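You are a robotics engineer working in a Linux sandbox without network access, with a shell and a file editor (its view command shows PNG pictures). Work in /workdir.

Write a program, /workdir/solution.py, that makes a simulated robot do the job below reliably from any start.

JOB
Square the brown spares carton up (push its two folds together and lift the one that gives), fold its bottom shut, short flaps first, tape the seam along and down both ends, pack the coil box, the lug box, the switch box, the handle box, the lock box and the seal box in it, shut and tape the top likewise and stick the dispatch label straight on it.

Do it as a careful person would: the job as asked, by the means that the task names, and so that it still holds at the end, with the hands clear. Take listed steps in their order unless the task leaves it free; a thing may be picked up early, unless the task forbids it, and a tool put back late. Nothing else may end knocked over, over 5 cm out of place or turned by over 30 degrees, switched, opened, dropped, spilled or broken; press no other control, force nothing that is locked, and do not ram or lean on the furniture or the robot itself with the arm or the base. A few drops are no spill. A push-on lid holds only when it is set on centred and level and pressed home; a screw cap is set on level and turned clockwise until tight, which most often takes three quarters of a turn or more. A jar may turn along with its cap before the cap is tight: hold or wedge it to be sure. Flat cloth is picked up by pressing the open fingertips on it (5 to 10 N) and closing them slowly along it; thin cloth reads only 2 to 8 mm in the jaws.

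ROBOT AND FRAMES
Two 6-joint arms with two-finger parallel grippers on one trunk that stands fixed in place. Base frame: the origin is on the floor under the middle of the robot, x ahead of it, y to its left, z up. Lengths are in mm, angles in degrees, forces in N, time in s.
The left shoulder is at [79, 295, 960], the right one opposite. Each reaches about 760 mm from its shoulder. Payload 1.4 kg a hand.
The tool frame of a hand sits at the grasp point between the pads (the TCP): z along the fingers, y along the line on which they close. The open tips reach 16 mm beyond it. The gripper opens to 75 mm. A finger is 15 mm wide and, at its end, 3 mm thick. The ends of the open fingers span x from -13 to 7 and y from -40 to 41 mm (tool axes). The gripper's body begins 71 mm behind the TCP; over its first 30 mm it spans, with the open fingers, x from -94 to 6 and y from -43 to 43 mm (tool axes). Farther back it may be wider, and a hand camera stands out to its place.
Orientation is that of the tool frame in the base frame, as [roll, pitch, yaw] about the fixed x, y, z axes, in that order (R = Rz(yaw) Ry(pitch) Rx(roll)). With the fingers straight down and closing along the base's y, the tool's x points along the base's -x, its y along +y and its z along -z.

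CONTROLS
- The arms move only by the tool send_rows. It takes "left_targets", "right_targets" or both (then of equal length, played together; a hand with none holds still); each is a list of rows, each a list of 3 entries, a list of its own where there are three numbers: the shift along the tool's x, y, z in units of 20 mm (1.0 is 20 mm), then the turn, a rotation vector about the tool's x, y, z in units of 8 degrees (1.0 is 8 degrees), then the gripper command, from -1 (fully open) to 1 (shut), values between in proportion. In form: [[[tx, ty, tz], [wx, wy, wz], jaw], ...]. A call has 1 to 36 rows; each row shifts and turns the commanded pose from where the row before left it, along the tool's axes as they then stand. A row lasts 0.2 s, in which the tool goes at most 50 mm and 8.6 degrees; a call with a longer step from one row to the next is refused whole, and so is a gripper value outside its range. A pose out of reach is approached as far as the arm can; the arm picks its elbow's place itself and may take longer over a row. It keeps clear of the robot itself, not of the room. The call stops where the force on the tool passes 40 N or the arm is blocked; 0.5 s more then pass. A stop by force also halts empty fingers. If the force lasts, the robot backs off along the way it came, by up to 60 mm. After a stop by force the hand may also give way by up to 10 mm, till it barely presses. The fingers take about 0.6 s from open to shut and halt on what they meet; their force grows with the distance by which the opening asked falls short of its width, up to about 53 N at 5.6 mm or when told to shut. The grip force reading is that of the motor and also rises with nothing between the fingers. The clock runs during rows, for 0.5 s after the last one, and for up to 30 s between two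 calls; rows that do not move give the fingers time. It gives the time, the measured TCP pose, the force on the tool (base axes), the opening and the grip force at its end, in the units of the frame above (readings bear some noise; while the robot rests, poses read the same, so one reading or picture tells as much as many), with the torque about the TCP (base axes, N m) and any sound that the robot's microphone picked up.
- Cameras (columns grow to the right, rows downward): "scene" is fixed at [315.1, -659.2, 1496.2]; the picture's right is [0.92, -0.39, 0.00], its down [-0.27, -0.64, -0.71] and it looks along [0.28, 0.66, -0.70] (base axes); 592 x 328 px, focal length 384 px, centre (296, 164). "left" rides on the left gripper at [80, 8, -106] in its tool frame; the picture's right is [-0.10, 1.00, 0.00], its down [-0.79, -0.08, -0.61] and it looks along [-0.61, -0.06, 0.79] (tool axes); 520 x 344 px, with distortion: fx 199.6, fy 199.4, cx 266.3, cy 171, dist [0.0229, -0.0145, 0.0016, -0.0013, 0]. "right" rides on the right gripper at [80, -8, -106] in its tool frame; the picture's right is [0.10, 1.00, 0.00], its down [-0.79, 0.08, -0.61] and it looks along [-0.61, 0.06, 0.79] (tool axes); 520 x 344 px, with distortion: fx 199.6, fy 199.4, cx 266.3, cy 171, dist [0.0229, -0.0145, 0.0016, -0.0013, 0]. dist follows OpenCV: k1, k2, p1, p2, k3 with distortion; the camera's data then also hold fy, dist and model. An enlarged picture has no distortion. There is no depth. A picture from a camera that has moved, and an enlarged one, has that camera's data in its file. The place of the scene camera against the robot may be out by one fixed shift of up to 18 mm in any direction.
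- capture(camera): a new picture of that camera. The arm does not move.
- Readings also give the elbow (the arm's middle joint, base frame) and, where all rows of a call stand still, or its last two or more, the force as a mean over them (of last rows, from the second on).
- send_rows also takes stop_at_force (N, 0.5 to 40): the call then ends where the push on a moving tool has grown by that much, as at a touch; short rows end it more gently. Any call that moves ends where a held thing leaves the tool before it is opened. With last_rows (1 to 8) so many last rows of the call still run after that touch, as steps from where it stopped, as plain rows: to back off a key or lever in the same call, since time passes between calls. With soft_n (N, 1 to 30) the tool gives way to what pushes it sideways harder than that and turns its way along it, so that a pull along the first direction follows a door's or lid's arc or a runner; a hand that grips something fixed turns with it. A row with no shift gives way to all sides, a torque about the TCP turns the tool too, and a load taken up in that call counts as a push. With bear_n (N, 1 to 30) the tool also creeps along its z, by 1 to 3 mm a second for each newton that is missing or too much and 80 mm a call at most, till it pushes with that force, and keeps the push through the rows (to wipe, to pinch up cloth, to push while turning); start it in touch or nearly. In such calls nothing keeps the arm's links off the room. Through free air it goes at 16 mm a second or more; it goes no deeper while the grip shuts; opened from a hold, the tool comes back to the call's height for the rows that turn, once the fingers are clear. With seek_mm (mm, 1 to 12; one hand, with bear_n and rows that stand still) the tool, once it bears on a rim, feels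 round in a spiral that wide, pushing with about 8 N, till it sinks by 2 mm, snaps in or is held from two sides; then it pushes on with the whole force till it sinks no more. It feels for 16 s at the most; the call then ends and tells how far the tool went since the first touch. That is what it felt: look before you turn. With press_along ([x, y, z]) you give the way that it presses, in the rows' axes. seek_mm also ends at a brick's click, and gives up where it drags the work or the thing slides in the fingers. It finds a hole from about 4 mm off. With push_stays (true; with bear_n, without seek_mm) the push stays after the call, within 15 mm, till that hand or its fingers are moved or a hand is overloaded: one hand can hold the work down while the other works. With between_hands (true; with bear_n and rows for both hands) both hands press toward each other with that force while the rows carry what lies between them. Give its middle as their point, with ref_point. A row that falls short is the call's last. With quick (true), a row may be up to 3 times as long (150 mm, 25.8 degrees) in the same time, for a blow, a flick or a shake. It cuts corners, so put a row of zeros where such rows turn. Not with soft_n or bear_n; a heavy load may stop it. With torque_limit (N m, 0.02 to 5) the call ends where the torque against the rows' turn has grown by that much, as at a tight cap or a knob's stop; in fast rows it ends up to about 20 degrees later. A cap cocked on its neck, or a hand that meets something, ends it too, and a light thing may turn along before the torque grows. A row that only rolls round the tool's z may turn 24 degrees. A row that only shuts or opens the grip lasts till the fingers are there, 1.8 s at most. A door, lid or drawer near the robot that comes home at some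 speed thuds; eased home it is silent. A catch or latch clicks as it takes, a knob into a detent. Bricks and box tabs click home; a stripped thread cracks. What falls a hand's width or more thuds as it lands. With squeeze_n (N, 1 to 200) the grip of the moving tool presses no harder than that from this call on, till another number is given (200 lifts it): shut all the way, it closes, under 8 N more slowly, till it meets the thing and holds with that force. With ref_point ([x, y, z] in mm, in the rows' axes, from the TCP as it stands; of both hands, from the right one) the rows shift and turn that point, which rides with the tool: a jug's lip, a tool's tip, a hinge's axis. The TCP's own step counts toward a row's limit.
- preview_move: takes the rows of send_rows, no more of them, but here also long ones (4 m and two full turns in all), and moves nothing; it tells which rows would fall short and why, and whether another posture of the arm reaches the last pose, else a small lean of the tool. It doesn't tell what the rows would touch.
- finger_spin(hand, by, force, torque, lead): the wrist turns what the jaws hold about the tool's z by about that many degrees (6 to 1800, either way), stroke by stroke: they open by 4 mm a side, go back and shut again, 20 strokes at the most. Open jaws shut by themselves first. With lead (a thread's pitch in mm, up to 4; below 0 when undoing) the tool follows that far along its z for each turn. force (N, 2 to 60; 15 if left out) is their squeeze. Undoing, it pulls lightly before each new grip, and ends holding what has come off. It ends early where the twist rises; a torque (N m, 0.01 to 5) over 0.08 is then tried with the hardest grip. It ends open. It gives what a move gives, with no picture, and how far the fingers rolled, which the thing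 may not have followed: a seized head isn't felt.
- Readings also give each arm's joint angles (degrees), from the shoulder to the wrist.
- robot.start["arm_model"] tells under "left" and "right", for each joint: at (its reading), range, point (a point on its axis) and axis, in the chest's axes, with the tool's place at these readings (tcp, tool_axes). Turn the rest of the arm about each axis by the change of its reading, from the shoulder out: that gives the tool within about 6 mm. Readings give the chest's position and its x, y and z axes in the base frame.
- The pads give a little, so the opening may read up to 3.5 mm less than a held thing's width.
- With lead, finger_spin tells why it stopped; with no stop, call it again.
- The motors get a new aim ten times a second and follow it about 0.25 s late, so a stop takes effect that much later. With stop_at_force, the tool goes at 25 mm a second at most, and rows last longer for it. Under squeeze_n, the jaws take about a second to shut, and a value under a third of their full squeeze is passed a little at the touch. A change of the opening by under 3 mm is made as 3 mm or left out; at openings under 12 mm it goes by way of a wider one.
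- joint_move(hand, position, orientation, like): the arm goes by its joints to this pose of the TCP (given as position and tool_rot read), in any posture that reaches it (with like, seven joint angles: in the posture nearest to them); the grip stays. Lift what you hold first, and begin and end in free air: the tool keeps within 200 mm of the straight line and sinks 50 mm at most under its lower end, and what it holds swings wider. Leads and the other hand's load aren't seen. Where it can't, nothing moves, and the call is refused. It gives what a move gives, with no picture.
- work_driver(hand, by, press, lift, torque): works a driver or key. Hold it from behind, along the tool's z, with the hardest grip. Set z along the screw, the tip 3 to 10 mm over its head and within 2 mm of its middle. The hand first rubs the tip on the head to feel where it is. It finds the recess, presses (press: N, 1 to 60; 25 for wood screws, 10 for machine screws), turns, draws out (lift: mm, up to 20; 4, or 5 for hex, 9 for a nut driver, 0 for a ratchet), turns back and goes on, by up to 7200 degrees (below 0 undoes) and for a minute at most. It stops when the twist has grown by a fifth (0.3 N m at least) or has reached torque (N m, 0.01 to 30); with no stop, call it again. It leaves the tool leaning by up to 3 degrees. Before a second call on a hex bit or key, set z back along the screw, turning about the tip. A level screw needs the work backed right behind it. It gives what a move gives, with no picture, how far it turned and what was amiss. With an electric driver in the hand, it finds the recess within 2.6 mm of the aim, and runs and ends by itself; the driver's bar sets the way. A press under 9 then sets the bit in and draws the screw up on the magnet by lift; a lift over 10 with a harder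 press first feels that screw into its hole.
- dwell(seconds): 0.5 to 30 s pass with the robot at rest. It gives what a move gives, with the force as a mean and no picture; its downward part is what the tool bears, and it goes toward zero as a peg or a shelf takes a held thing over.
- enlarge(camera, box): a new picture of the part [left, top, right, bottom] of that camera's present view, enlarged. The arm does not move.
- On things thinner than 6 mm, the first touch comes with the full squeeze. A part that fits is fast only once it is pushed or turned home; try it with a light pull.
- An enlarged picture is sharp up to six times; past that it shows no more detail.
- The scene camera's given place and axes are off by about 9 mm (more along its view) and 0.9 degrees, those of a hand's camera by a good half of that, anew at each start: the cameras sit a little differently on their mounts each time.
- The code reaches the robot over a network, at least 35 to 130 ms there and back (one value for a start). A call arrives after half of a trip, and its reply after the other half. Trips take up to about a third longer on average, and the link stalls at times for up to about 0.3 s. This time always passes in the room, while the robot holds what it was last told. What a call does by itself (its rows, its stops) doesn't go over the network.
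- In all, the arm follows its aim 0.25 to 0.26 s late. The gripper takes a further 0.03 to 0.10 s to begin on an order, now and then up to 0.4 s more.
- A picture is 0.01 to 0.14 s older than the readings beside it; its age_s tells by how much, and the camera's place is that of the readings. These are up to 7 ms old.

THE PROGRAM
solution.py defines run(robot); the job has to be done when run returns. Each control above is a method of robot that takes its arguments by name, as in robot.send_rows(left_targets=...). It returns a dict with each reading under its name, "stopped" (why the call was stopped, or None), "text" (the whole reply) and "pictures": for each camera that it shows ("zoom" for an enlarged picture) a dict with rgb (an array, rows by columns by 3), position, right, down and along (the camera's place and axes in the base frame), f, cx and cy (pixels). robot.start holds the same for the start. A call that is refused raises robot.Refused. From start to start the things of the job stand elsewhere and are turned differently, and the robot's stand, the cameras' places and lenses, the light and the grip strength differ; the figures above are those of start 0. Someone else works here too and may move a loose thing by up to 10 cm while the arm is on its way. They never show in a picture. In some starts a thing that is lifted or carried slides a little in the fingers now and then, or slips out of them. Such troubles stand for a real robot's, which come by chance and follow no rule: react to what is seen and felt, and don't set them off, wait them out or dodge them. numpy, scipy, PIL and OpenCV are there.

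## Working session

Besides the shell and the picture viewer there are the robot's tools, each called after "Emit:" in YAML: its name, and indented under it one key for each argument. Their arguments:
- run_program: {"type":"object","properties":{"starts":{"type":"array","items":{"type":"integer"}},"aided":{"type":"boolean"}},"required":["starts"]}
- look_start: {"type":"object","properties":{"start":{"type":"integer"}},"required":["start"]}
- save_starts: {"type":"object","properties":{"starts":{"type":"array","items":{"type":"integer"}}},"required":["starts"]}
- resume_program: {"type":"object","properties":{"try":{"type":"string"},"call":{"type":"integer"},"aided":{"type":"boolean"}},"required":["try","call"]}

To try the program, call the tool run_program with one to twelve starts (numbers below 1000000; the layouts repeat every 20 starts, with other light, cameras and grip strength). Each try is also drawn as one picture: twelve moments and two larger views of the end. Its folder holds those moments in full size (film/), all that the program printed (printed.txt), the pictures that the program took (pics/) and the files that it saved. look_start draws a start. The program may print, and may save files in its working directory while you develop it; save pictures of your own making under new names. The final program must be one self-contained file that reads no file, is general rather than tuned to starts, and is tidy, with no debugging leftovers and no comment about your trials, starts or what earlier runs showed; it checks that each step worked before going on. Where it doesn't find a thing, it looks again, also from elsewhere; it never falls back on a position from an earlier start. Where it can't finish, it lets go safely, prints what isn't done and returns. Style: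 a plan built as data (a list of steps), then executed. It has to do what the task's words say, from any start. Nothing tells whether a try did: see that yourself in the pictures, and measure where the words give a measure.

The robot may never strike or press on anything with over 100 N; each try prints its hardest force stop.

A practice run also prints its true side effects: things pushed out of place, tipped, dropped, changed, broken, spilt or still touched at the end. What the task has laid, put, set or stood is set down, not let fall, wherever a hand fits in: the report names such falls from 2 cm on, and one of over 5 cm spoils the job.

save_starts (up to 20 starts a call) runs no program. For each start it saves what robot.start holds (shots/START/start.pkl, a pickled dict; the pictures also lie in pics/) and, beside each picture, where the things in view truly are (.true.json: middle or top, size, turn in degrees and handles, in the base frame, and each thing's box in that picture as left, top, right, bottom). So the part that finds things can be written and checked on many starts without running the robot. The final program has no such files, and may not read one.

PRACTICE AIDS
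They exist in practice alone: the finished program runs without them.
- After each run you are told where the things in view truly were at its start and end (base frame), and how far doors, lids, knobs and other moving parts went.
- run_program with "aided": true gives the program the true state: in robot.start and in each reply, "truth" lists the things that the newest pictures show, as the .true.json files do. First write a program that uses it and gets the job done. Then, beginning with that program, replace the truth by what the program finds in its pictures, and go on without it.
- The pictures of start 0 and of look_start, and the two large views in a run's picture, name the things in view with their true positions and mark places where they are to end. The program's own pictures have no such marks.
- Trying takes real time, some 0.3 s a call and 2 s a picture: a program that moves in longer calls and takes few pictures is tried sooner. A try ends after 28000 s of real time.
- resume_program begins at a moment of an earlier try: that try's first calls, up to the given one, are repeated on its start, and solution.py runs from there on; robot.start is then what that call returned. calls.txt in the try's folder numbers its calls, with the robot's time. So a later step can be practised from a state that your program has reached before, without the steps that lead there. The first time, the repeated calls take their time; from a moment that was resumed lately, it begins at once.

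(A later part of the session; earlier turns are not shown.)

```bash
cd /workdir/dev; cat src/37_calibration.py src/40_job.py src/50_boxes.py
```

```text
# ------------------------------------------------------------------------------------------------- calibration

def nudge(values):
    """The small pose that three shifts and a rotation vector describe."""
    return Pose(values[:3], from_rotvec(values[3:6]))


def match_features(views):
    """Features seen in two views: the views' numbers, the rays in their cameras' axes, and a weight."""
    sift = cv2.SIFT_create(1200, contrastThreshold=0.015, sigma=1.3, enable_precise_upscale=True)
    features, found = [], []
    for number, view in enumerate(views):
        points, marks = sift.detectAndCompute(cv2.cvtColor(view.rgb, cv2.COLOR_RGB2GRAY), np.uint8(view.free))
        if len(points) > 10:
            rays = view.rays(np.array([point.pt for point in points]))
            features.append((number, rays, np.sqrt(marks / marks.sum(axis=1, keepdims=True))))
    for (i, rays_i, marks_i), (j, rays_j, marks_j) in itertools.combinations(features, 2):
        if norm(views[i].pose.p - views[j].pose.p) < 30:
            continue
        unlike = 1 - marks_i @ marks_j.T
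        best, nearest = unlike.argmin(axis=1), np.partition(unlike, 1, axis=1)
        good = (unlike.argmin(axis=0)[best] == np.arange(len(best))) & (nearest[:, 0] < 0.64 * nearest[:, 1])
        if good.sum() >= 8:
            found += [(i, j, a, b) for a, b in zip(rays_i[good], rays_j[best[good]])]
    if len(found) < 300:
        raise Trouble('the pictures have too little in common')
    return [np.array(column) for column in zip(*found)]


def trace_edges(view, starts, ends, colour):
    """Look for the border of a coloured area across short pieces of edge that have the area on their left.

    Gives which pieces were found, the pixels where, and the directions across them in the picture.
    """
    a, b = view.project(starts), view.project(ends)
    outward = unit(b - a + 1e-9) @ np.array([[0.0, 1.0], [-1.0, 0.0]])
    reach = np.arange(-9, 9.1, 0.5) * max(1, view.focal[0] / 450)
    pixels = np.float32(np.clip(a[:, None] + outward[:, None] * reach[:, None], -99, 9999))
    green, inside, free = (cv2.remap(np.float32(image), pixels, None, cv2.INTER_LINEAR)
                           for image in (view.rgb[..., 1], view.mask(colour), view.free))
    drop = np.maximum(-np.gradient(green, axis=1), 0) * np.maximum(np.roll(inside, 4, axis=1), np.roll(inside, 5, axis=1))
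    near = abs(reach - reach[drop.argmax(axis=1), None]) <= 4 * (reach[1] - reach[0])
    weight = np.maximum(-np.gradient(green, axis=1), 0) ** 2 * near + 1e-9
    found = (free.min(axis=1) > 0.99) & (drop.max(axis=1) > 3) & (inside[:, 0] > 0.5) & (inside[:, -1] < 0.5)
    return found, (a + outward * (weight @ reach / weight.sum(axis=1))[:, None])[found], outward[found]


class Calibration:
    """Fits joint offsets, link flex and the cameras' places to a set of views.

    The rays of matched features have to meet, and the flat carton, whose size and height are known, has to
    show where it lies. Each hand picture may also be out by a little backlash in every joint.
    """
    SCENE = [9, 9, 12] + [0.7] * 3    # how far each unknown is expected to be from zero
    ARM = [1.0] * 3 + [2.5] * 3 + [4] * 3 + [0.35] * 3 + [7, 5, 3] + [0.02]    # offsets, mount, base and flex
    CARTON = [30, 30, 10]
    BACKLASH = [0.12] * 6

    def __init__(self, cameras, views):
        self.cameras, self.views = cameras, views
        self.mounts = {arm: arm.mount for arm in cameras.rig.arms}
        self.parts = [self.SCENE, self.ARM, self.ARM, self.CARTON] + [self.BACKLASH] * len(views)
        self.spread = np.concatenate(self.parts)
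        self.values = np.zeros(len(self.spread))
        self.matches = match_features(views)
        self.place_views()
        self.slopes = np.array([self.view_slopes(number) for number in range(len(views))])

    def split(self, values):
        return np.split(values, np.cumsum([len(part) for part in self.parts])[:-1])

    def view_pose(self, number, values):
        scene, left, right, _, *backlash = self.split(values)
        view = self.views[number]
        if view.arm is None:
            self.cameras.scene_error = nudge(scene)
            return view.told @ self.cameras.scene_error
        arm, own = view.arm, left if view.arm.side > 0 else right
        arm.offset, arm.mount = own[:6], self.mounts[arm] @ nudge(own[6:12])
        arm.shift, arm.flex = own[12:15], FLEX + own[15]
        return arm.tool(arm.true_joints(view.motors[arm]) + backlash[number]) @ arm.mount

    def place_views(self):
        for number, view in enumerate(self.views):
            view.pose = self.view_pose(number, self.values)

    def view_slopes(self, number):
        """How a view's camera shifts and turns (in radians) with each of the unknowns."""
        scene, left, right, _, *backlash = self.split(np.arange(len(self.values)))
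        view, slopes = self.views[number], np.zeros((6, len(self.values)))
        for index in scene if view.arm is None else [*(left if view.arm.side > 0 else right), *backlash[number]]:
            moved = self.view_pose(number, self.values + 1e-3 * (np.arange(len(self.values)) == index))
            slopes[:, index] = np.r_[moved.p - view.pose.p, np.radians(to_rotvec(moved.R @ view.pose.R.T))] * 1e3
        return slopes

    def ray_misses(self):
        """The angles by which matched rays miss each other, and their slopes."""
        first, second, rays_a, rays_b = self.matches
        places, axes = map(np.array, zip(*(view.pose for view in self.views)))
        a, b = Pose(R=axes[first])(rays_a), Pose(R=axes[second])(rays_b)
        line = places[first] - places[second]
        length, line = norm(line)[:, None], unit(line)
        scale = np.hypot(norm(np.cross(a, line)), norm(np.cross(b, line)))[:, None]
        miss = dot(np.cross(a, b), line)[:, None] / scale
        along_a, along_b = (dot(ray, line)[:, None] * miss / scale for ray in (a, b))
        by_line = np.cross(a, b) + along_a * a + along_b * b
        by_shift = (by_line - line * dot(by_line, line)[:, None]) / length
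        by_first = np.hstack([by_shift, np.cross(a, np.cross(b, line) + along_a * line)])
        by_second = np.hstack([-by_shift, np.cross(b, np.cross(line, a) + along_b * line)])
        slope = np.einsum('ni,nik->nk', by_first, self.slopes[first])
        return miss[:, 0], (slope + np.einsum('ni,nik->nk', by_second, self.slopes[second])) / scale

    def outline_misses(self, carton):
        """The angles by which the flat carton's outline shows beside where it should, and their slopes."""
        own = self.split(np.arange(len(self.values)))[3]
        foot = carton.moved_to(*vec(carton.x, carton.y, carton.yaw) + self.values[own]).foot
        pieces = [(a + unit(b - a) * at, a + unit(b - a) * (at + 3))
                  for a, b in flat_outline() for at in np.arange(8, norm(b - a) - 6, 14)]
        starts, ends = foot(np.array(pieces)).transpose(1, 0, 2)
        misses, slopes = [], []
        for view, view_slopes in zip(self.views, self.slopes):
            found, pixels, outward = trace_edges(view, starts, ends, 'carton')
            points = starts[found]
            by_point = np.stack([dot(view.project(points + axis) - view.project(points), outward) for axis in (X, Y, Z)], -1)
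            slope = -np.hstack([by_point, np.cross(points - view.pose.p, by_point)]) @ view_slopes
            slope[:, own] = np.column_stack([by_point[:, :2], np.radians(np.cross(points - foot.p, by_point)[:, 2])])
            misses.append(dot(view.project(points) - pixels, outward) / view.focal[0])
            slopes.append(slope / view.focal[0])
        return np.concatenate(misses), np.concatenate(slopes)

    def refine(self, tolerances, carton=None):
        """Robust Gauss-Newton steps, one for each tolerance (in radians); gives the median miss of the last kind."""
        for tolerance in tolerances:
            normal, pull = np.diag(self.spread ** -2.0), self.values / self.spread ** 2
            for miss, slope in [self.ray_misses()] + ([self.outline_misses(carton)] if carton else []):
                weighted = slope.T * (tolerance / (tolerance ** 2 + miss ** 2)) ** 2
                normal, pull = normal + weighted @ slope, pull + weighted @ miss
            self.values = self.values - np.linalg.solve(normal, pull)
            self.place_views()
        for view in self.views:
            view.mask_arms()
        return np.median(abs(miss))


# --------------------------------------------------------------------------------------------------- workplace

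# Joint angles of the right arm; the left one mirrors them.
SURVEY = np.array([(-25, 10, 90, 80, 0, 0), (-35, 42, 55, 78, 10, 70), (-15, 22, 95, 45, 45, 95),
                   (0, -15, 125, 20, 15, 40), (10, 45, 45, 82, -5, 5), (25, 40, 60, 65, -35, -80),
                   (15, 10, 120, 0, -35, -100), (20, -20, 100, 70, 0, 0)])
TRUNK = Block.between((-300, -420, 0), (150, 420, 893))
REST = {'gun': vec(-35, -20, 140, -15, 0, 0), 'left': vec(-20, -20, 100, 70, 0, 0), 'right': vec(6, -35, 102, 84, 0, -22)}


def mirrored(arm, q):
    return q * vec(-arm.side, 1, 1, 1, -arm.side, -arm.side)


class Way(NamedTuple):
    """One of the ways in which an arm could go through a manoeuvre."""
    arm: Arm
    aims: list
    gap: float = 0.0
    cost: float = 0.0
    note: object = None

    def joints(self):
        return self.arm.solve(Pose(*map(np.array, zip(*(aim.pose for aim in self.aims)))))


class Job:
    """The robot and all that it knows about its workplace."""

    def __init__(self, robot):
        self.rig = Rig(robot)
        self.left, self.right = self.arms = self.rig.arms
        self.cameras = Cameras(self.rig)
        self.edge, self.left_end, self.right_end = 200.0, 2000.0, -2000.0
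        self.things = {}     # what stands on the table, by name
        self.packed = {}     # the boxes in the carton
        self.site = None     # x and y of the place where the carton is worked on
        self.gun_place = self.flat_place = self.held_gun = None
        self.wall_bend = 140 # how far the walls are bent in order to come back square
        self.attempt = 0     # how often the present step has failed

    @property
    def carton(self):
        return self.things['carton']

    def update_carton(self, **changes):
        self.things['carton'] = replace(self.carton, **changes)

    @property
    def table(self):
        return Block.between((self.edge - 10, -2000, 0), (2000, 2000, TABLE if self.things else TABLE + 90))

    def obstacles(self, *but):
        wall = Block.between((0, self.right_end - 200, 0), (2000, self.right_end, 2000))
        return [wall, TRUNK] + [block for name, thing in self.things.items() if name not in but for block in thing.blocks()]

    def swing(self, arm, goal, speed=45):
        self.rig.swing(arm, goal, self.obstacles() + [self.table], speed)

    def rest(self, *arms):
        """Take the arms out of the way, to where their cameras overlook the table."""
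        for arm in arms or self.arms:
            self.swing(arm, REST['gun' if arm.load.weight else arm.name])

    def look(self, thing, margin=60, cameras=None):
        """Close-ups of a thing and its surroundings from the scene's camera (None) and the hands'."""
        points, margin = np.concatenate(thing.solids()), vec(margin, margin, 0)
        around = Block.between(points.min(axis=0) - margin, points.max(axis=0) + margin)
        views = [self.cameras.close_up(camera, around) for camera in cameras or (None, *self.arms)]
        if not any(views):
            raise Trouble('no camera faces the work')
        return [view for view in views if view]

    def rate(self, way, touching=(), scenes=None):
        """How easy a way is, from 0 (at a joint's limit or grazing something) to 1.

        The fingers may touch the table and the things named in `touching`, but the rest of the arm may not.
        Where these things move, `scenes` gives their blocks for each aim.
        """
        q = way.joints()
        ease = min((way.arm.margin(q).min() - 3) / 10, 1)
        if ease < 0:
            return ease
        balls = way.arm.balls(q, way.gap)
        body = way.arm.balls(q, way.gap, Load())[:, FINGER_ENDS:]
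        room = [clearance(balls, self.obstacles(*touching)).min() - 3, clearance(body, [self.table]).min()]
        if scenes:
            room += [clearance(part, blocks) for part, blocks in zip(body, scenes)]
        else:
            room += [clearance(body, self.things[name].blocks()).min() for name in touching]
        return min(ease, min(room) / 15)

    def choose(self, ways, touching=(), scenes=None):
        """The best of some ways, while the other arm stays where it is."""
        best, best_score = None, -np.inf
        for way in sorted(ways, key=lambda way: way.cost):
            if 1 - way.cost <= best_score:
                break
            ease, other = self.rate(way, touching, scenes), self.rig.other(way.arm)
            if ease > 0:
                ease = min(ease, apart(way.arm.balls(way.joints(), way.gap), other.balls(other.q)))
            if ease > 0 and ease - way.cost > best_score:
                best, best_score = way, ease - way.cost
        return best

    def choose_pair(self, ways, touching=(), scenes=None):
        """The best ways for the left and the right arm to go through together."""
        rated = sorted(((self.rate(way, touching, scenes), way) for way in ways), key=lambda pair: pair[1].cost - pair[0])
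        sides = [[(ease, way) for ease, way in rated if way.arm is arm and ease > 0][:30] for arm in self.arms]
        sides = [[(ease, way, way.arm.balls(way.joints(), way.gap)) for ease, way in side] for side in sides]
        best, best_score = None, -np.inf
        for (ease_a, a, balls_a), (ease_b, b, balls_b) in itertools.product(*sides):
            eases = ease_a, ease_b, apart(balls_a, balls_b)
            score = min(eases) + sum(eases) / 3 - a.cost - b.cost
            if min(eases) > 0 and score > best_score:
                best, best_score = (a, b), score
        return best

    def begin(self, *ways):
        """Go through free air to the ways' first aims."""
        for way in ways:
            if not way.arm.load.balls:
                way.arm.gap = way.gap
            self.swing(way.arm, way.aims[0].pose)
        self.rig.settle(*(way.arm for way in ways))

    def follow(self, ways, first, last=None, speed=12):
        """Go through a part of the ways' aims, given as for a slice."""
        self.rig.move({way.arm: way.aims[first:last] for way in ways}, speed)


def apart(balls, others):
    """How well two arms keep out of each other's way, up to 1."""
    return min((separation(balls, others).min() - 15) / 30, 1)


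def needed(found, what):
    if found is None:
        raise Trouble(f'there is no way to {what}')
    return found


def bearing(arm, point):
    """The heading from an arm's base to a point."""
    return atan(point[1] - arm.base[1], point[0] - arm.base[0])


def survey(job):
    """Look around, calibrate arms and cameras, and find everything."""
    views, job.things = [], {}
    for arm in job.arms:
        arm.gap = 0
        for q in SURVEY + np.random.default_rng(job.attempt).normal(0, 2 * job.attempt, SURVEY.shape):
            job.swing(arm, mirrored(arm, np.clip(q, JOINT_LOW + 5, JOINT_HIGH - 5)))
            views.append(job.cameras.take(arm))
    views.append(job.cameras.take())
    size = np.tile(views[-1].shape[::-1], 2)
    views += [job.cameras.take(box=vec(x, y, x + 0.45, y + 0.45) * size) for x in (0.15, 0.5) for y in (0.1, 0.5)]
    calibration = Calibration(job.cameras, views)
    calibration.refine((0.12, 0.08, 0.05, 0.03, 0.02, 0.012, 0.008, 0.006, 0.005, 0.005))
    job.cameras.find_casts(views)
    if calibration.refine((0.02, 0.012, 0.008, 0.005, 0.005, 0.005), find_flat_carton(views)) > 0.002:
        raise Trouble('the pictures do not agree with each other')
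    job.edge, job.left_end, job.right_end = find_table(views)
    feeder, label = find_feeder(views, job.edge)
    job.things = {'carton': find_flat_carton(views), 'card': find_card(views, job.edge), 'gun': find_gun(views),
                  'feeder': feeder, 'label': label}
    job.gun_place = job.things['gun']
    note_boxes(job, views)
    job.site = job.edge + 105, -145.0
    job.flat_place = choose_flat_place(job)


def all_found(job):
    return all(name in job.things for name in BOXES)


# ------------------------------------------------------------------------------------------------------- boxes

BOX_SQUEEZE = 12


def note_boxes(job, views, names=BOXES):
    """Bring the places of the boxes on the table up to date."""
    cells = np.stack([MAP_X, MAP_Y, np.full_like(MAP_X, TABLE + 20), np.zeros_like(MAP_X)], axis=-1)[:, :, None]
    fixtures = [block for name in ('gun', 'feeder', 'card') if name in job.things for block in job.things[name].blocks()]
    region = (clearance(cells, fixtures) > 15) & (MAP_X > job.edge) & (MAP_X < job.things['card'].x)
    region &= (MAP_Y < job.left_end) & (MAP_Y > job.gun_place.y + 150)
    for name in names:
        box = None if name in job.packed else find_box(views, name, region)
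        job.things.pop(name, None)
        if box:
            job.things[name] = box


def grasps(arm, box, leans=(0, 10, 20, 30, 40, 50, 60), tilts=(0, -8, 8, -16, 16)):
    """Ways to come down on a box, each with the width that the jaws will meet as its note."""
    for quarter, lean, tilt, play in itertools.product(range(4), leans, tilts, (22, 13)):
        width, heading = box.size[1 - quarter % 2], box.yaw + 90 * quarter
        if width + play <= OPEN:
            R = fingers(heading, lean) @ spin(X, tilt)
            grasp = Aim.at(box.foot((box.raised + max(box.size[2] - 16, 15)) * Z), R, part=TIP - 9 * Z)
            cost = lean / 200 + abs(tilt) / 25 + 0.3 * (play < 20) + 0.2 * (width > min(box.size[:2]))
            yield Way(arm, [grasp.shifted(50 * Z - 20 * R[:, 2]), grasp], width + play, cost, width)

def locate_box(job, name):
    """Look for a box on the table: where it was, then everywhere, then from other sides."""
    if name in job.things:
        note_boxes(job, job.look(job.things[name], 130), [name])
    for q in SURVEY[[7, 0, 4, 6]]:
        if name in job.things:
            return job.things[name]
        job.rest(job.right)
        job.swing(job.left, mirrored(job.left, q))
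        note_boxes(job, [job.cameras.take(camera) for camera in (None, *job.arms)], [name])
    raise Trouble(f'the {name} box is not in view')


def pick_box(job, name, ways_to):
    """Take a box up in the best of the ways that `ways_to` gives; gives the way and the box's foot in the tool frame."""
    for _ in range(4):
        planned = job.things[name]
        way = needed(job.choose(ways_to(planned), [name]), f'take the {name} box')
        job.begin(way)
        box = locate_box(job, name)
        box = replace(box, yaw=planned.yaw + wrap(box.yaw - planned.yaw, 180))
        if box.size == planned.size and box.is_near(planned, 12, 10) and way.arm.is_at(way.aims[0]):
            break
    else:
        raise Trouble(f'the {name} box does not stay in place')
    arm, (above, grasp) = way.arm, (Aim(box.foot @ planned.foot.inverse() @ aim.pose) for aim in way.aims)
    job.rig.move({arm: [above, above.towards(grasp, 0.6)]})
    job.rig.settle(arm)
    job.rig.move({arm: [grasp]}, 12)
    if abs(job.rig.grip(arm, 0, BOX_SQUEEZE) - way.note) > 5:
        job.rig.grip(arm, way.gap)
        raise Trouble(f'the jaws missed the {name} box')
    tool = arm.pose
    level = Pose(grasp.pose.p, tool.R @ spin(X, atan(tool.R[2, 1], -tool.R[2, 2])))
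    held = level.inverse() @ box.foot
    corners = held(np.stack(grid((-0.27, 0.27), (-0.3, 0.3), [0.5]), axis=-1) * box.size)
    arm.load = Load(tuple((*corner, box.size[2] / 2 + 2) for corner in corners))
    del job.things[name]
    job.rig.move({arm: [above]}, 20)
    return way, box, held


def put_box(job, way):
    """Set the held box down at the last aim of a way, let go and draw back along it."""
    arm, down = way.arm, way.aims[-1]
    job.begin(way)
    job.rig.move({arm: way.aims[1:-1] + [down.shifted(12 * Z)]}, 18)
    job.rig.settle(arm)
    job.rig.move({arm: [down._replace(force=-1.0 * Z)]}, 8)
    if job.rig.opening(arm) < 15:
        raise Trouble('the box has slipped out of the jaws')
    job.rig.grip(arm, way.gap)
    arm.load = Load()
    job.rig.move({arm: way.aims[-2::-1]}, 20)


def free_spots(job, box, towards, keep_out=()):
    """Places for a box with room for the fingers around it, those near a point first."""
    x, y = grid(np.arange(job.edge + 50, job.edge + 330, 20), np.arange(-120, job.left_end - 50, 20))
    balls = np.stack([x, y, np.full_like(x, TABLE + 15), np.full_like(x, norm(vec(*box.size[:2])) / 2)], axis=-1)[:, None]
    free = clearance(balls, job.obstacles()) > 22
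    if keep_out:
        free &= clearance(balls, keep_out) > 5
    return sorted(zip(x[free], y[free]), key=lambda spot: norm(vec(*spot) - towards))


def move_box(job, name, towards, keep_out=(), ways_on=None):
    """Move a box to a free spot near a point, from where it can be taken on in one of the ways `ways_on` gives."""
    taken, box, held = pick_box(job, name, lambda box: [way for arm in job.arms for way in grasps(arm, box)])

    def way_to(spot):
        down = Aim(spot.foot @ held.inverse())
        return taken._replace(aims=[down.shifted(55 * Z), down], cost=0)

    for x, y in free_spots(job, box, towards, keep_out):
        spots = [box.moved_to(x, y, box.yaw + turn) for turn in range(-180, 180, 15)]
        spots = [spot for spot in spots if taken.arm.margin(way_to(spot).joints()).min() > 5]
        if ways_on:
            spots = [spot for spot in spots if any(job.rate(way) > 0.5 for way in ways_on(spot))]
        way = job.choose([way_to(spot)._replace(note=spot) for spot in spots])
        if way:
            put_box(job, way)
            job.things[name] = way.note
            job.rest(way.arm)
            return
    put_box(job, way_to(box))
    job.things[name] = box
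    raise Trouble(f'there is no free place for the {name} box')


def boxes_in_the_way(job):
    return sorted((name for name in BOXES if job.things[name].room(work_zone(job)) < 0), key=lambda name: job.things[name].x)


def work_zone(job):
    """The room that the carton and the left hand need."""
    x, y = job.site
    flat, goal = job.carton.foot, job.flat_place.foot
    sweep = [Block(flat.towards(goal, share), vec(190, 132, 100)) for share in (0.25, 0.5, 0.75, 1)]
    return sweep + [Block.between((0, y - 300, TABLE), (x + 150, y + 170, TABLE + 99)),
                    Block.between((0, y, TABLE), (x + 115, y + 255, TABLE + 99))]


def make_room(job):
    for name in boxes_in_the_way(job):
        move_box(job, name, vec(job.edge + 60, 200), work_zone(job))


def room_made(job):
    job.rest()
    note_boxes(job, [job.cameras.take(camera) for camera in (None, *job.arms)])
    for name in BOXES.keys() - job.things.keys():
        locate_box(job, name)
    return not boxes_in_the_way(job)
```

```bash
cd /workdir/dev; cat src/60_carton.py
```

```text
# ------------------------------------------------------------------------------------------ erecting the carton

ACROSS, ASLANT = -90.0, -41.0    # the carton's yaw for most of the work, and for taping
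CREASE_TIME = 12                 # seconds for which a crease is held to make it set


def see_carton(job, guesses=(), **steps):
    """Look at the carton from rest and fit its place and the named angles, from the best first guess on."""
    job.rest()
    evidence = Evidence(job.look(job.carton, 70), 'carton', 'table pale dark')
    carton = evidence.fit([job.carton, *guesses], x=12, y=12, yaw=4, **steps)
    if evidence.support(carton) < 0.8:
        raise Trouble('the carton is not where it should be')
    job.things['carton'] = carton
    return carton


def choose_flat_place(job):
    """A place near the work site where both hands can get at the flat carton's folds."""
    trial = copy(job)
    trial.things = {name: thing for name, thing in job.things.items() if name not in BOXES}

    def merit(place):
        trial.things['carton'] = place
        ways = list(opening_ways(trial, 0))
        ease = min(max(trial.rate(way, ['carton']) - way.cost for way in ways if way.arm is arm) for arm in job.arms)
        return ease - norm(vec(place.x, place.y + WIDTH / 2) - job.site) / 200

    return max((Carton(job.edge + x, y, ACROSS) for x in range(80, 190, 25) for y in range(-230, -130, 20)), key=merit)


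def slide_ways(start, goal):
    """Ways to draw the flat carton over the table with a fingertip of each hand."""
    feet = [start.foot.towards(goal.foot, share) for share in np.linspace(0, 1, 4)]

    def ways(arm):
        for along, near, lean in itertools.product((60, 100, 140), (-20, -95), (10, 25, 40, 55)):
            spot = vec(-arm.side * along - 25, near, 2 * BOARD)
            R = start.foot.R.T @ fingers(bearing(arm, start.foot(spot)), lean)
            drag = (goal.foot(spot) - start.foot(spot)) / (norm(goal.foot(spot) - start.foot(spot)) + 5)
            touch, end = (Aim.against(foot(spot), foot.R @ R, -Z, 7) for foot in (feet[0], feet[-1]))
            part = touch.pose.local(start.foot(spot))
            stroke = [Aim.at(foot(spot), foot.R @ R, 5.5 * drag - 7 * Z, part) for foot in feet]
            aims = [touch.relaxed().shifted(50 * Z), touch.relaxed(), touch, *stroke, end, end.relaxed(),
                    end.relaxed().shifted(50 * Z)]
            yield Way(arm, aims, cost=lean / 150 - along / 400)
    return ways


def slide_flat(job):
    ways = slide_ways(see_carton(job), job.flat_place)
    pair = needed(job.choose_pair([*ways(job.left), *ways(job.right)], ['carton']), 'slide the carton')
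    job.begin(*pair)
    job.follow(pair, 1, speed=14)
    job.things['carton'] = job.flat_place


def flat_in_place(job):
    return see_carton(job).is_near(job.flat_place, 15, 5)


def wedge_ways(job, pushes):
    """Ways for the left fingertips to lie on the table against the left fold and meet some pushes there."""
    carton, inward = job.carton, job.carton.foot.R[:, 0]
    crease = carton.foot((-WIDTH / 2 * cos(carton.corner) - LENGTH / 2 - 2, 0, 2))
    for toe in (0, 12, 25):
        R = fingers(carton.yaw + toe, 45, 90)
        aims = [Aim.at(crease - 20 * inward + 35 * Z, R), Aim.at(crease - 15 * inward, R), Aim.at(crease, R, -1 * Z)]
        yield Way(job.left, aims + [Aim.at(crease, R, push * inward - (3 + push / 4) * Z) for push in pushes], cost=toe / 100)


def opening_ways(job, force):
    """Ways to hold the left fold while the right one is pushed towards it and lifted.

    The push only opens the carton if it meets the lower layer on the left and the upper one on the right,
    so the right fingers lean back a little.
    """
    carton, along = job.carton, job.carton.foot.R[:, 0]
    stages = [(2, 10), (9, 12), (9, force), (14, 20), (20, 12), (40, 7), (60, 5), (80, 4), (98, 4)]    # angle, push
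    if carton.corner > 9:
        stages = [(carton.corner, 1)] + [stage for stage in stages if stage[0] > carton.corner + 5]
    yield from wedge_ways(job, [push for _, push in stages])
    pivot = carton.foot((LENGTH / 2 - WIDTH / 2 * cos(carton.corner)) * X)
    tips = [pivot + (WIDTH * cos(angle) + 5 + 6 * sin(angle)) * along + max(0.85 * WIDTH * sin(angle) - 3, 1) * Z
            for angle, _ in stages]
    for lean in (0, 10, 20):
        R = spin(along, lean) @ fingers(carton.yaw + 180, -4, -90)
        part = TIP + 9 * min(lean, 1) * X
        aims = [Aim.at(tips[0] + shift, R, part=part) for shift in (20 * along + 35 * Z, 20 * along, ZERO)]
        aims += [Aim.at(tip, R, -push * along, part) for tip, (_, push) in zip(tips, stages)]
        yield Way(job.right, aims, cost=lean / 100)


def open_up(job):
    if job.attempt and job.carton.corner < 9 and not flat_in_place(job):
        slide_flat(job)
        see_carton(job)
    pair = needed(job.choose_pair(opening_ways(job, min(25 + 3 * job.attempt, 32)), ['carton']), 'reach both folds')
    job.begin(*pair)
    job.follow(pair, 1, speed=9)
    job.rig.wait(CREASE_TIME)
    left, right = (way.aims for way in pair)
    aside = right[-3].relaxed().shifted(60 * job.carton.foot.R[:, 0])
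    job.rig.move({job.right: [right[-2], right[-3].relaxed(), aside], job.left: [left[2], left[2], left[0]]}, 12)
    job.things['carton'] = job.carton.bent(60)


def opened(job):
    return see_carton(job, [job.carton.bent(corner) for corner in (2, 20, 40, 80)], corner=8).corner > 38


def bending_ways(job, angles):
    """Ways to lay the side of the right fingers on the raised fold and lead the walls through some angles."""
    carton, along = job.carton, job.carton.foot.R[:, 0]
    pivot = carton.foot((LENGTH / 2 - WIDTH / 2 * cos(carton.corner) + 2, 0, BOARD + 2))
    folds = [pivot + WIDTH * (cos(angle) * along + sin(angle) * Z) for angle in angles]
    pushes = np.interp(angles, (50, 90, 115, 140), (4, 1.5, 0, -1.5))
    for toe in (0, 15, 30):
        R, side = fingers(carton.yaw + toe, 38, 90), vec(-5, 9, -6)
        aims = [Aim.at(fold, R, -5 * Z - push * along, side) for fold, push in zip(folds, pushes)]
        first, last = aims[0].relaxed(), aims[-1].relaxed()
        yield Way(job.right, [first.shifted(25 * (along + Z)), first, *aims[:-1], last, last.shifted(30 * (along + Z))],
                  cost=toe / 100)


def overbend(job):
    """Lean the walls past upright, so that they spring back square."""
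    carton = job.carton
    wedge = job.choose(wedge_ways(job, [2]), ['carton']) if carton.corner < 75 else None
    if wedge:
        job.begin(wedge)
        job.follow([wedge], 1)
    angles = [*np.linspace(carton.corner, 92, 3), 115, job.wall_bend, 115, 90]
    scenes = [carton.bent(angle).blocks() for angle in angles[:1] * 2 + angles + angles[-1:]]
    way = needed(job.choose(bending_ways(job, angles), ['carton'], scenes), 'reach the top of the carton')
    job.begin(way)
    job.follow([way], 1, 5, speed=9)
    job.things['carton'] = carton.bent(90)
    if wedge:
        job.follow([wedge], 0, 1)
        job.rest(job.left)
    job.follow([way], 5, 7, speed=9)
    job.rig.wait(CREASE_TIME)
    job.follow([way], 7, speed=9)


def square(job):
    short = 90 - see_carton(job, corner=6).corner
    job.wall_bend = min(job.wall_bend + short, 152)
    return abs(short) < 4


# ---------------------------------------------------------------------------------- turning and folding the carton

def carry_ways(job, poses, squeeze):
    """Ways to squeeze the carton's end walls between the edges of two fingertips and take it through some poses."""
    for arm, phase, lean, flip in itertools.product(job.arms, range(0, 360, 8), (38, 30, 22), (0, 180)):
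        own = spin(X, phase) @ spin(Y, arm.side * lean) @ spin(Z, 90 + flip)
        aims = [Aim.against(pose(-arm.side * (LENGTH / 2 + BOARD) * X), pose.R @ own, arm.side * pose.R[:, 0], squeeze)
                for pose in poses]
        first, last = aims[0].relaxed(), aims[-1].relaxed()
        before, after = (-arm.side * pose.R[:, 0] for pose in (poses[0], poses[-1]))
        yield Way(arm, [first.shifted(30 * before), first, *aims, last, last.shifted(30 * after)], cost=(38 - lean) / 100)


def carry(job, end, squeeze, settle=0):
    """Carry the carton just above the table till its middle has the pose `end`.

    It does the last `settle` degrees of a tilt by itself as it is set down.
    """
    carton = job.carton
    start, turned = carton.middle, end @ Pose(R=spin(X, settle))
    aloft = [start.towards(turned, share) for share in np.linspace(0, 1, 6)]
    lows = [min(block.corners()[:, 2].min() for block in carton.blocks(pose)) for pose in aloft]
    aloft = [pose.shifted((TABLE + 15 - low) * Z) for pose, low in zip(aloft, lows)]
    scenes = [carton.blocks(pose) for pose in [start] * 3 + aloft + [end] * 3]
    ways = carry_ways(job, [start, *aloft, turned], squeeze)
    pair = needed(job.choose_pair(ways, ['carton'], scenes), 'take the carton by its ends')
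    job.begin(*pair)
    job.follow(pair, 1, speed=10)


def stand_up(job):
    """Turn the end that faces the robot up."""
    goal = replace(job.carton.moved_to(*job.site, ACROSS), lying=False)
    carry(job, goal.middle, 4, settle=12)
    job.things['carton'] = goal


def standing(job):
    return not see_carton(job, [replace(job.carton, lying=True)], corner=4).lying


def lay_down(job):
    """Tip the taped end away from the robot, so that the open one faces it."""
    goal = Carton(*job.site, ACROSS, 90, lower=90)
    carry(job, goal.middle @ Pose(R=spin(X, 180)), 4, settle=12)
    job.things['carton'] = goal


def lying(job):
    return see_carton(job, [Carton(*job.site, ACROSS, 90, False, 0, 90, 90, 90, 90)]).lying


def turn_across(job):
    goal = job.carton.moved_to(*job.site, ACROSS)
    carry(job, goal.middle, 4)
    job.things['carton'] = goal


def across(job):
    return abs(see_carton(job, [replace(job.carton, yaw=yaw) for yaw in range(-90, -20, 15)]).yaw - ACROSS) < 10


def leading_ways(job, goal):
    """Ways to pinch an upright long flap and lead the carton over the table by it."""
    carton = job.carton
    for arm, name, along, heading, lean in itertools.product(
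            job.arms, ('front', 'back'), (0, -40, 40), (0, 180), (0, 20, 40)):
        pinch = carton.foot.inverse() @ carton.flap(name, 0) @ Pose(vec(along, 0, FLAP - 14), fingers(heading, lean))
        aims = [Aim(carton.foot.towards(goal.foot, share) @ pinch) for share in np.linspace(0, 1, 4)]
        yield Way(arm, [aims[0].shifted(55 * Z), *aims, aims[-1].shifted(55 * Z)], 45, abs(along) / 200 + lean / 300)


def turn_aslant(job):
    carton = job.carton
    goal = carton.moved_to(job.site[0] - 20, job.site[1] + 20, ASLANT)
    scenes = [carton.blocks(carton.middle.towards(goal.middle, share)) for share in (0, *np.linspace(0, 1, 4), 1)]
    way = needed(job.choose(leading_ways(job, goal), ['carton'], scenes), 'take the carton by a flap')
    job.begin(way)
    job.follow([way], 1, 2)
    job.rig.grip(way.arm, 0)
    job.follow([way], 2, -1, speed=10)
    job.things['carton'] = goal
    job.rig.grip(way.arm, way.gap)
    job.follow([way], -1)


def aslant(job):
    return abs(see_carton(job, [replace(job.carton, yaw=yaw) for yaw in range(-90, -20, 15)]).yaw - ASLANT) < 10


def fold_ways(job, flaps, angles, torque):
    """Ways to push two opposite flaps over with a fingertip each.

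    The push lags behind the flaps' turn, so that it does not drive the fingertips down to the creases.
    """
    for (arm, name), toe, lean, roll, straighten in itertools.product(
            zip(job.arms, flaps), range(-75, 76, 25), (25, 38, 50, 62), (0, -45, 45, -90, 90), (0, 28)):
        upright = job.carton.flap(name, 0).R
        start, aims = fingers(atan(upright[1, 1], upright[0, 1]) + toe, lean, roll), []
        for angle in angles:
            flap, reach = job.carton.flap(name, angle), np.interp(angle, (30, 90), (63, 55))
            R = spin(upright[:, 0], -straighten * angle / angles[-1]) @ start
            push = job.carton.flap(name, angle - np.interp(angle, (30, 90), (20, 0))).R[:, 1]
            aims.append(Aim.against(flap((0, -BOARD / 2, reach)), R, push, torque * 1000 / reach * (angle > angles[0])))
        clear = aims[0].shifted(-25 * job.carton.flap(name, angles[0]).R[:, 1])
        yield Way(arm, [clear] + aims, cost=abs(toe) / 300 + abs(lean - 50) / 200, note=(toe, lean, roll, straighten))


def fold(job, flaps, angle, torque):
    """Fold two opposite flaps over together and hold them there till their creases have set."""
    angles = np.linspace(min(getattr(job.carton, name) for name in flaps), angle, 6)
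    scenes = [replace(job.carton, **dict.fromkeys(flaps, each)).blocks() for each in (angles[0], *angles)]
    pair = needed(job.choose_pair(fold_ways(job, flaps, angles, torque), ['carton'], scenes), 'reach the flaps')
    job.begin(*pair)
    job.rig.track({way.arm: way.aims[1:] + way.aims[-1:] for way in pair}, 7)
    job.rig.wait(CREASE_TIME)
    springs_to = np.flatnonzero(angles > 0.5 * angle)[0]
    back = {way.arm: [aim.relaxed() for aim in way.aims[-2:springs_to:-1]] for way in pair}
    job.rig.move({arm: aims + [aims[-1].shifted(-45 * aims[-1].pose.R[:, 2])] for arm, aims in back.items()}, 9)
    job.update_carton(**dict.fromkeys(flaps, 0.6 * angle))


def fold_short(job):
    fold(job, ('left', 'right'), 146, 0.27)


def short_folded(job):
    carton = see_carton(job, left=20, right=20)
    return min(carton.left, carton.right) > 60


def fold_long(job):
    fold(job, ('back', 'front'), 90, 0.45)


def long_folded(job):
    carton = see_carton(job, front=16, back=16)
    return min(carton.front, carton.back) > 42
```

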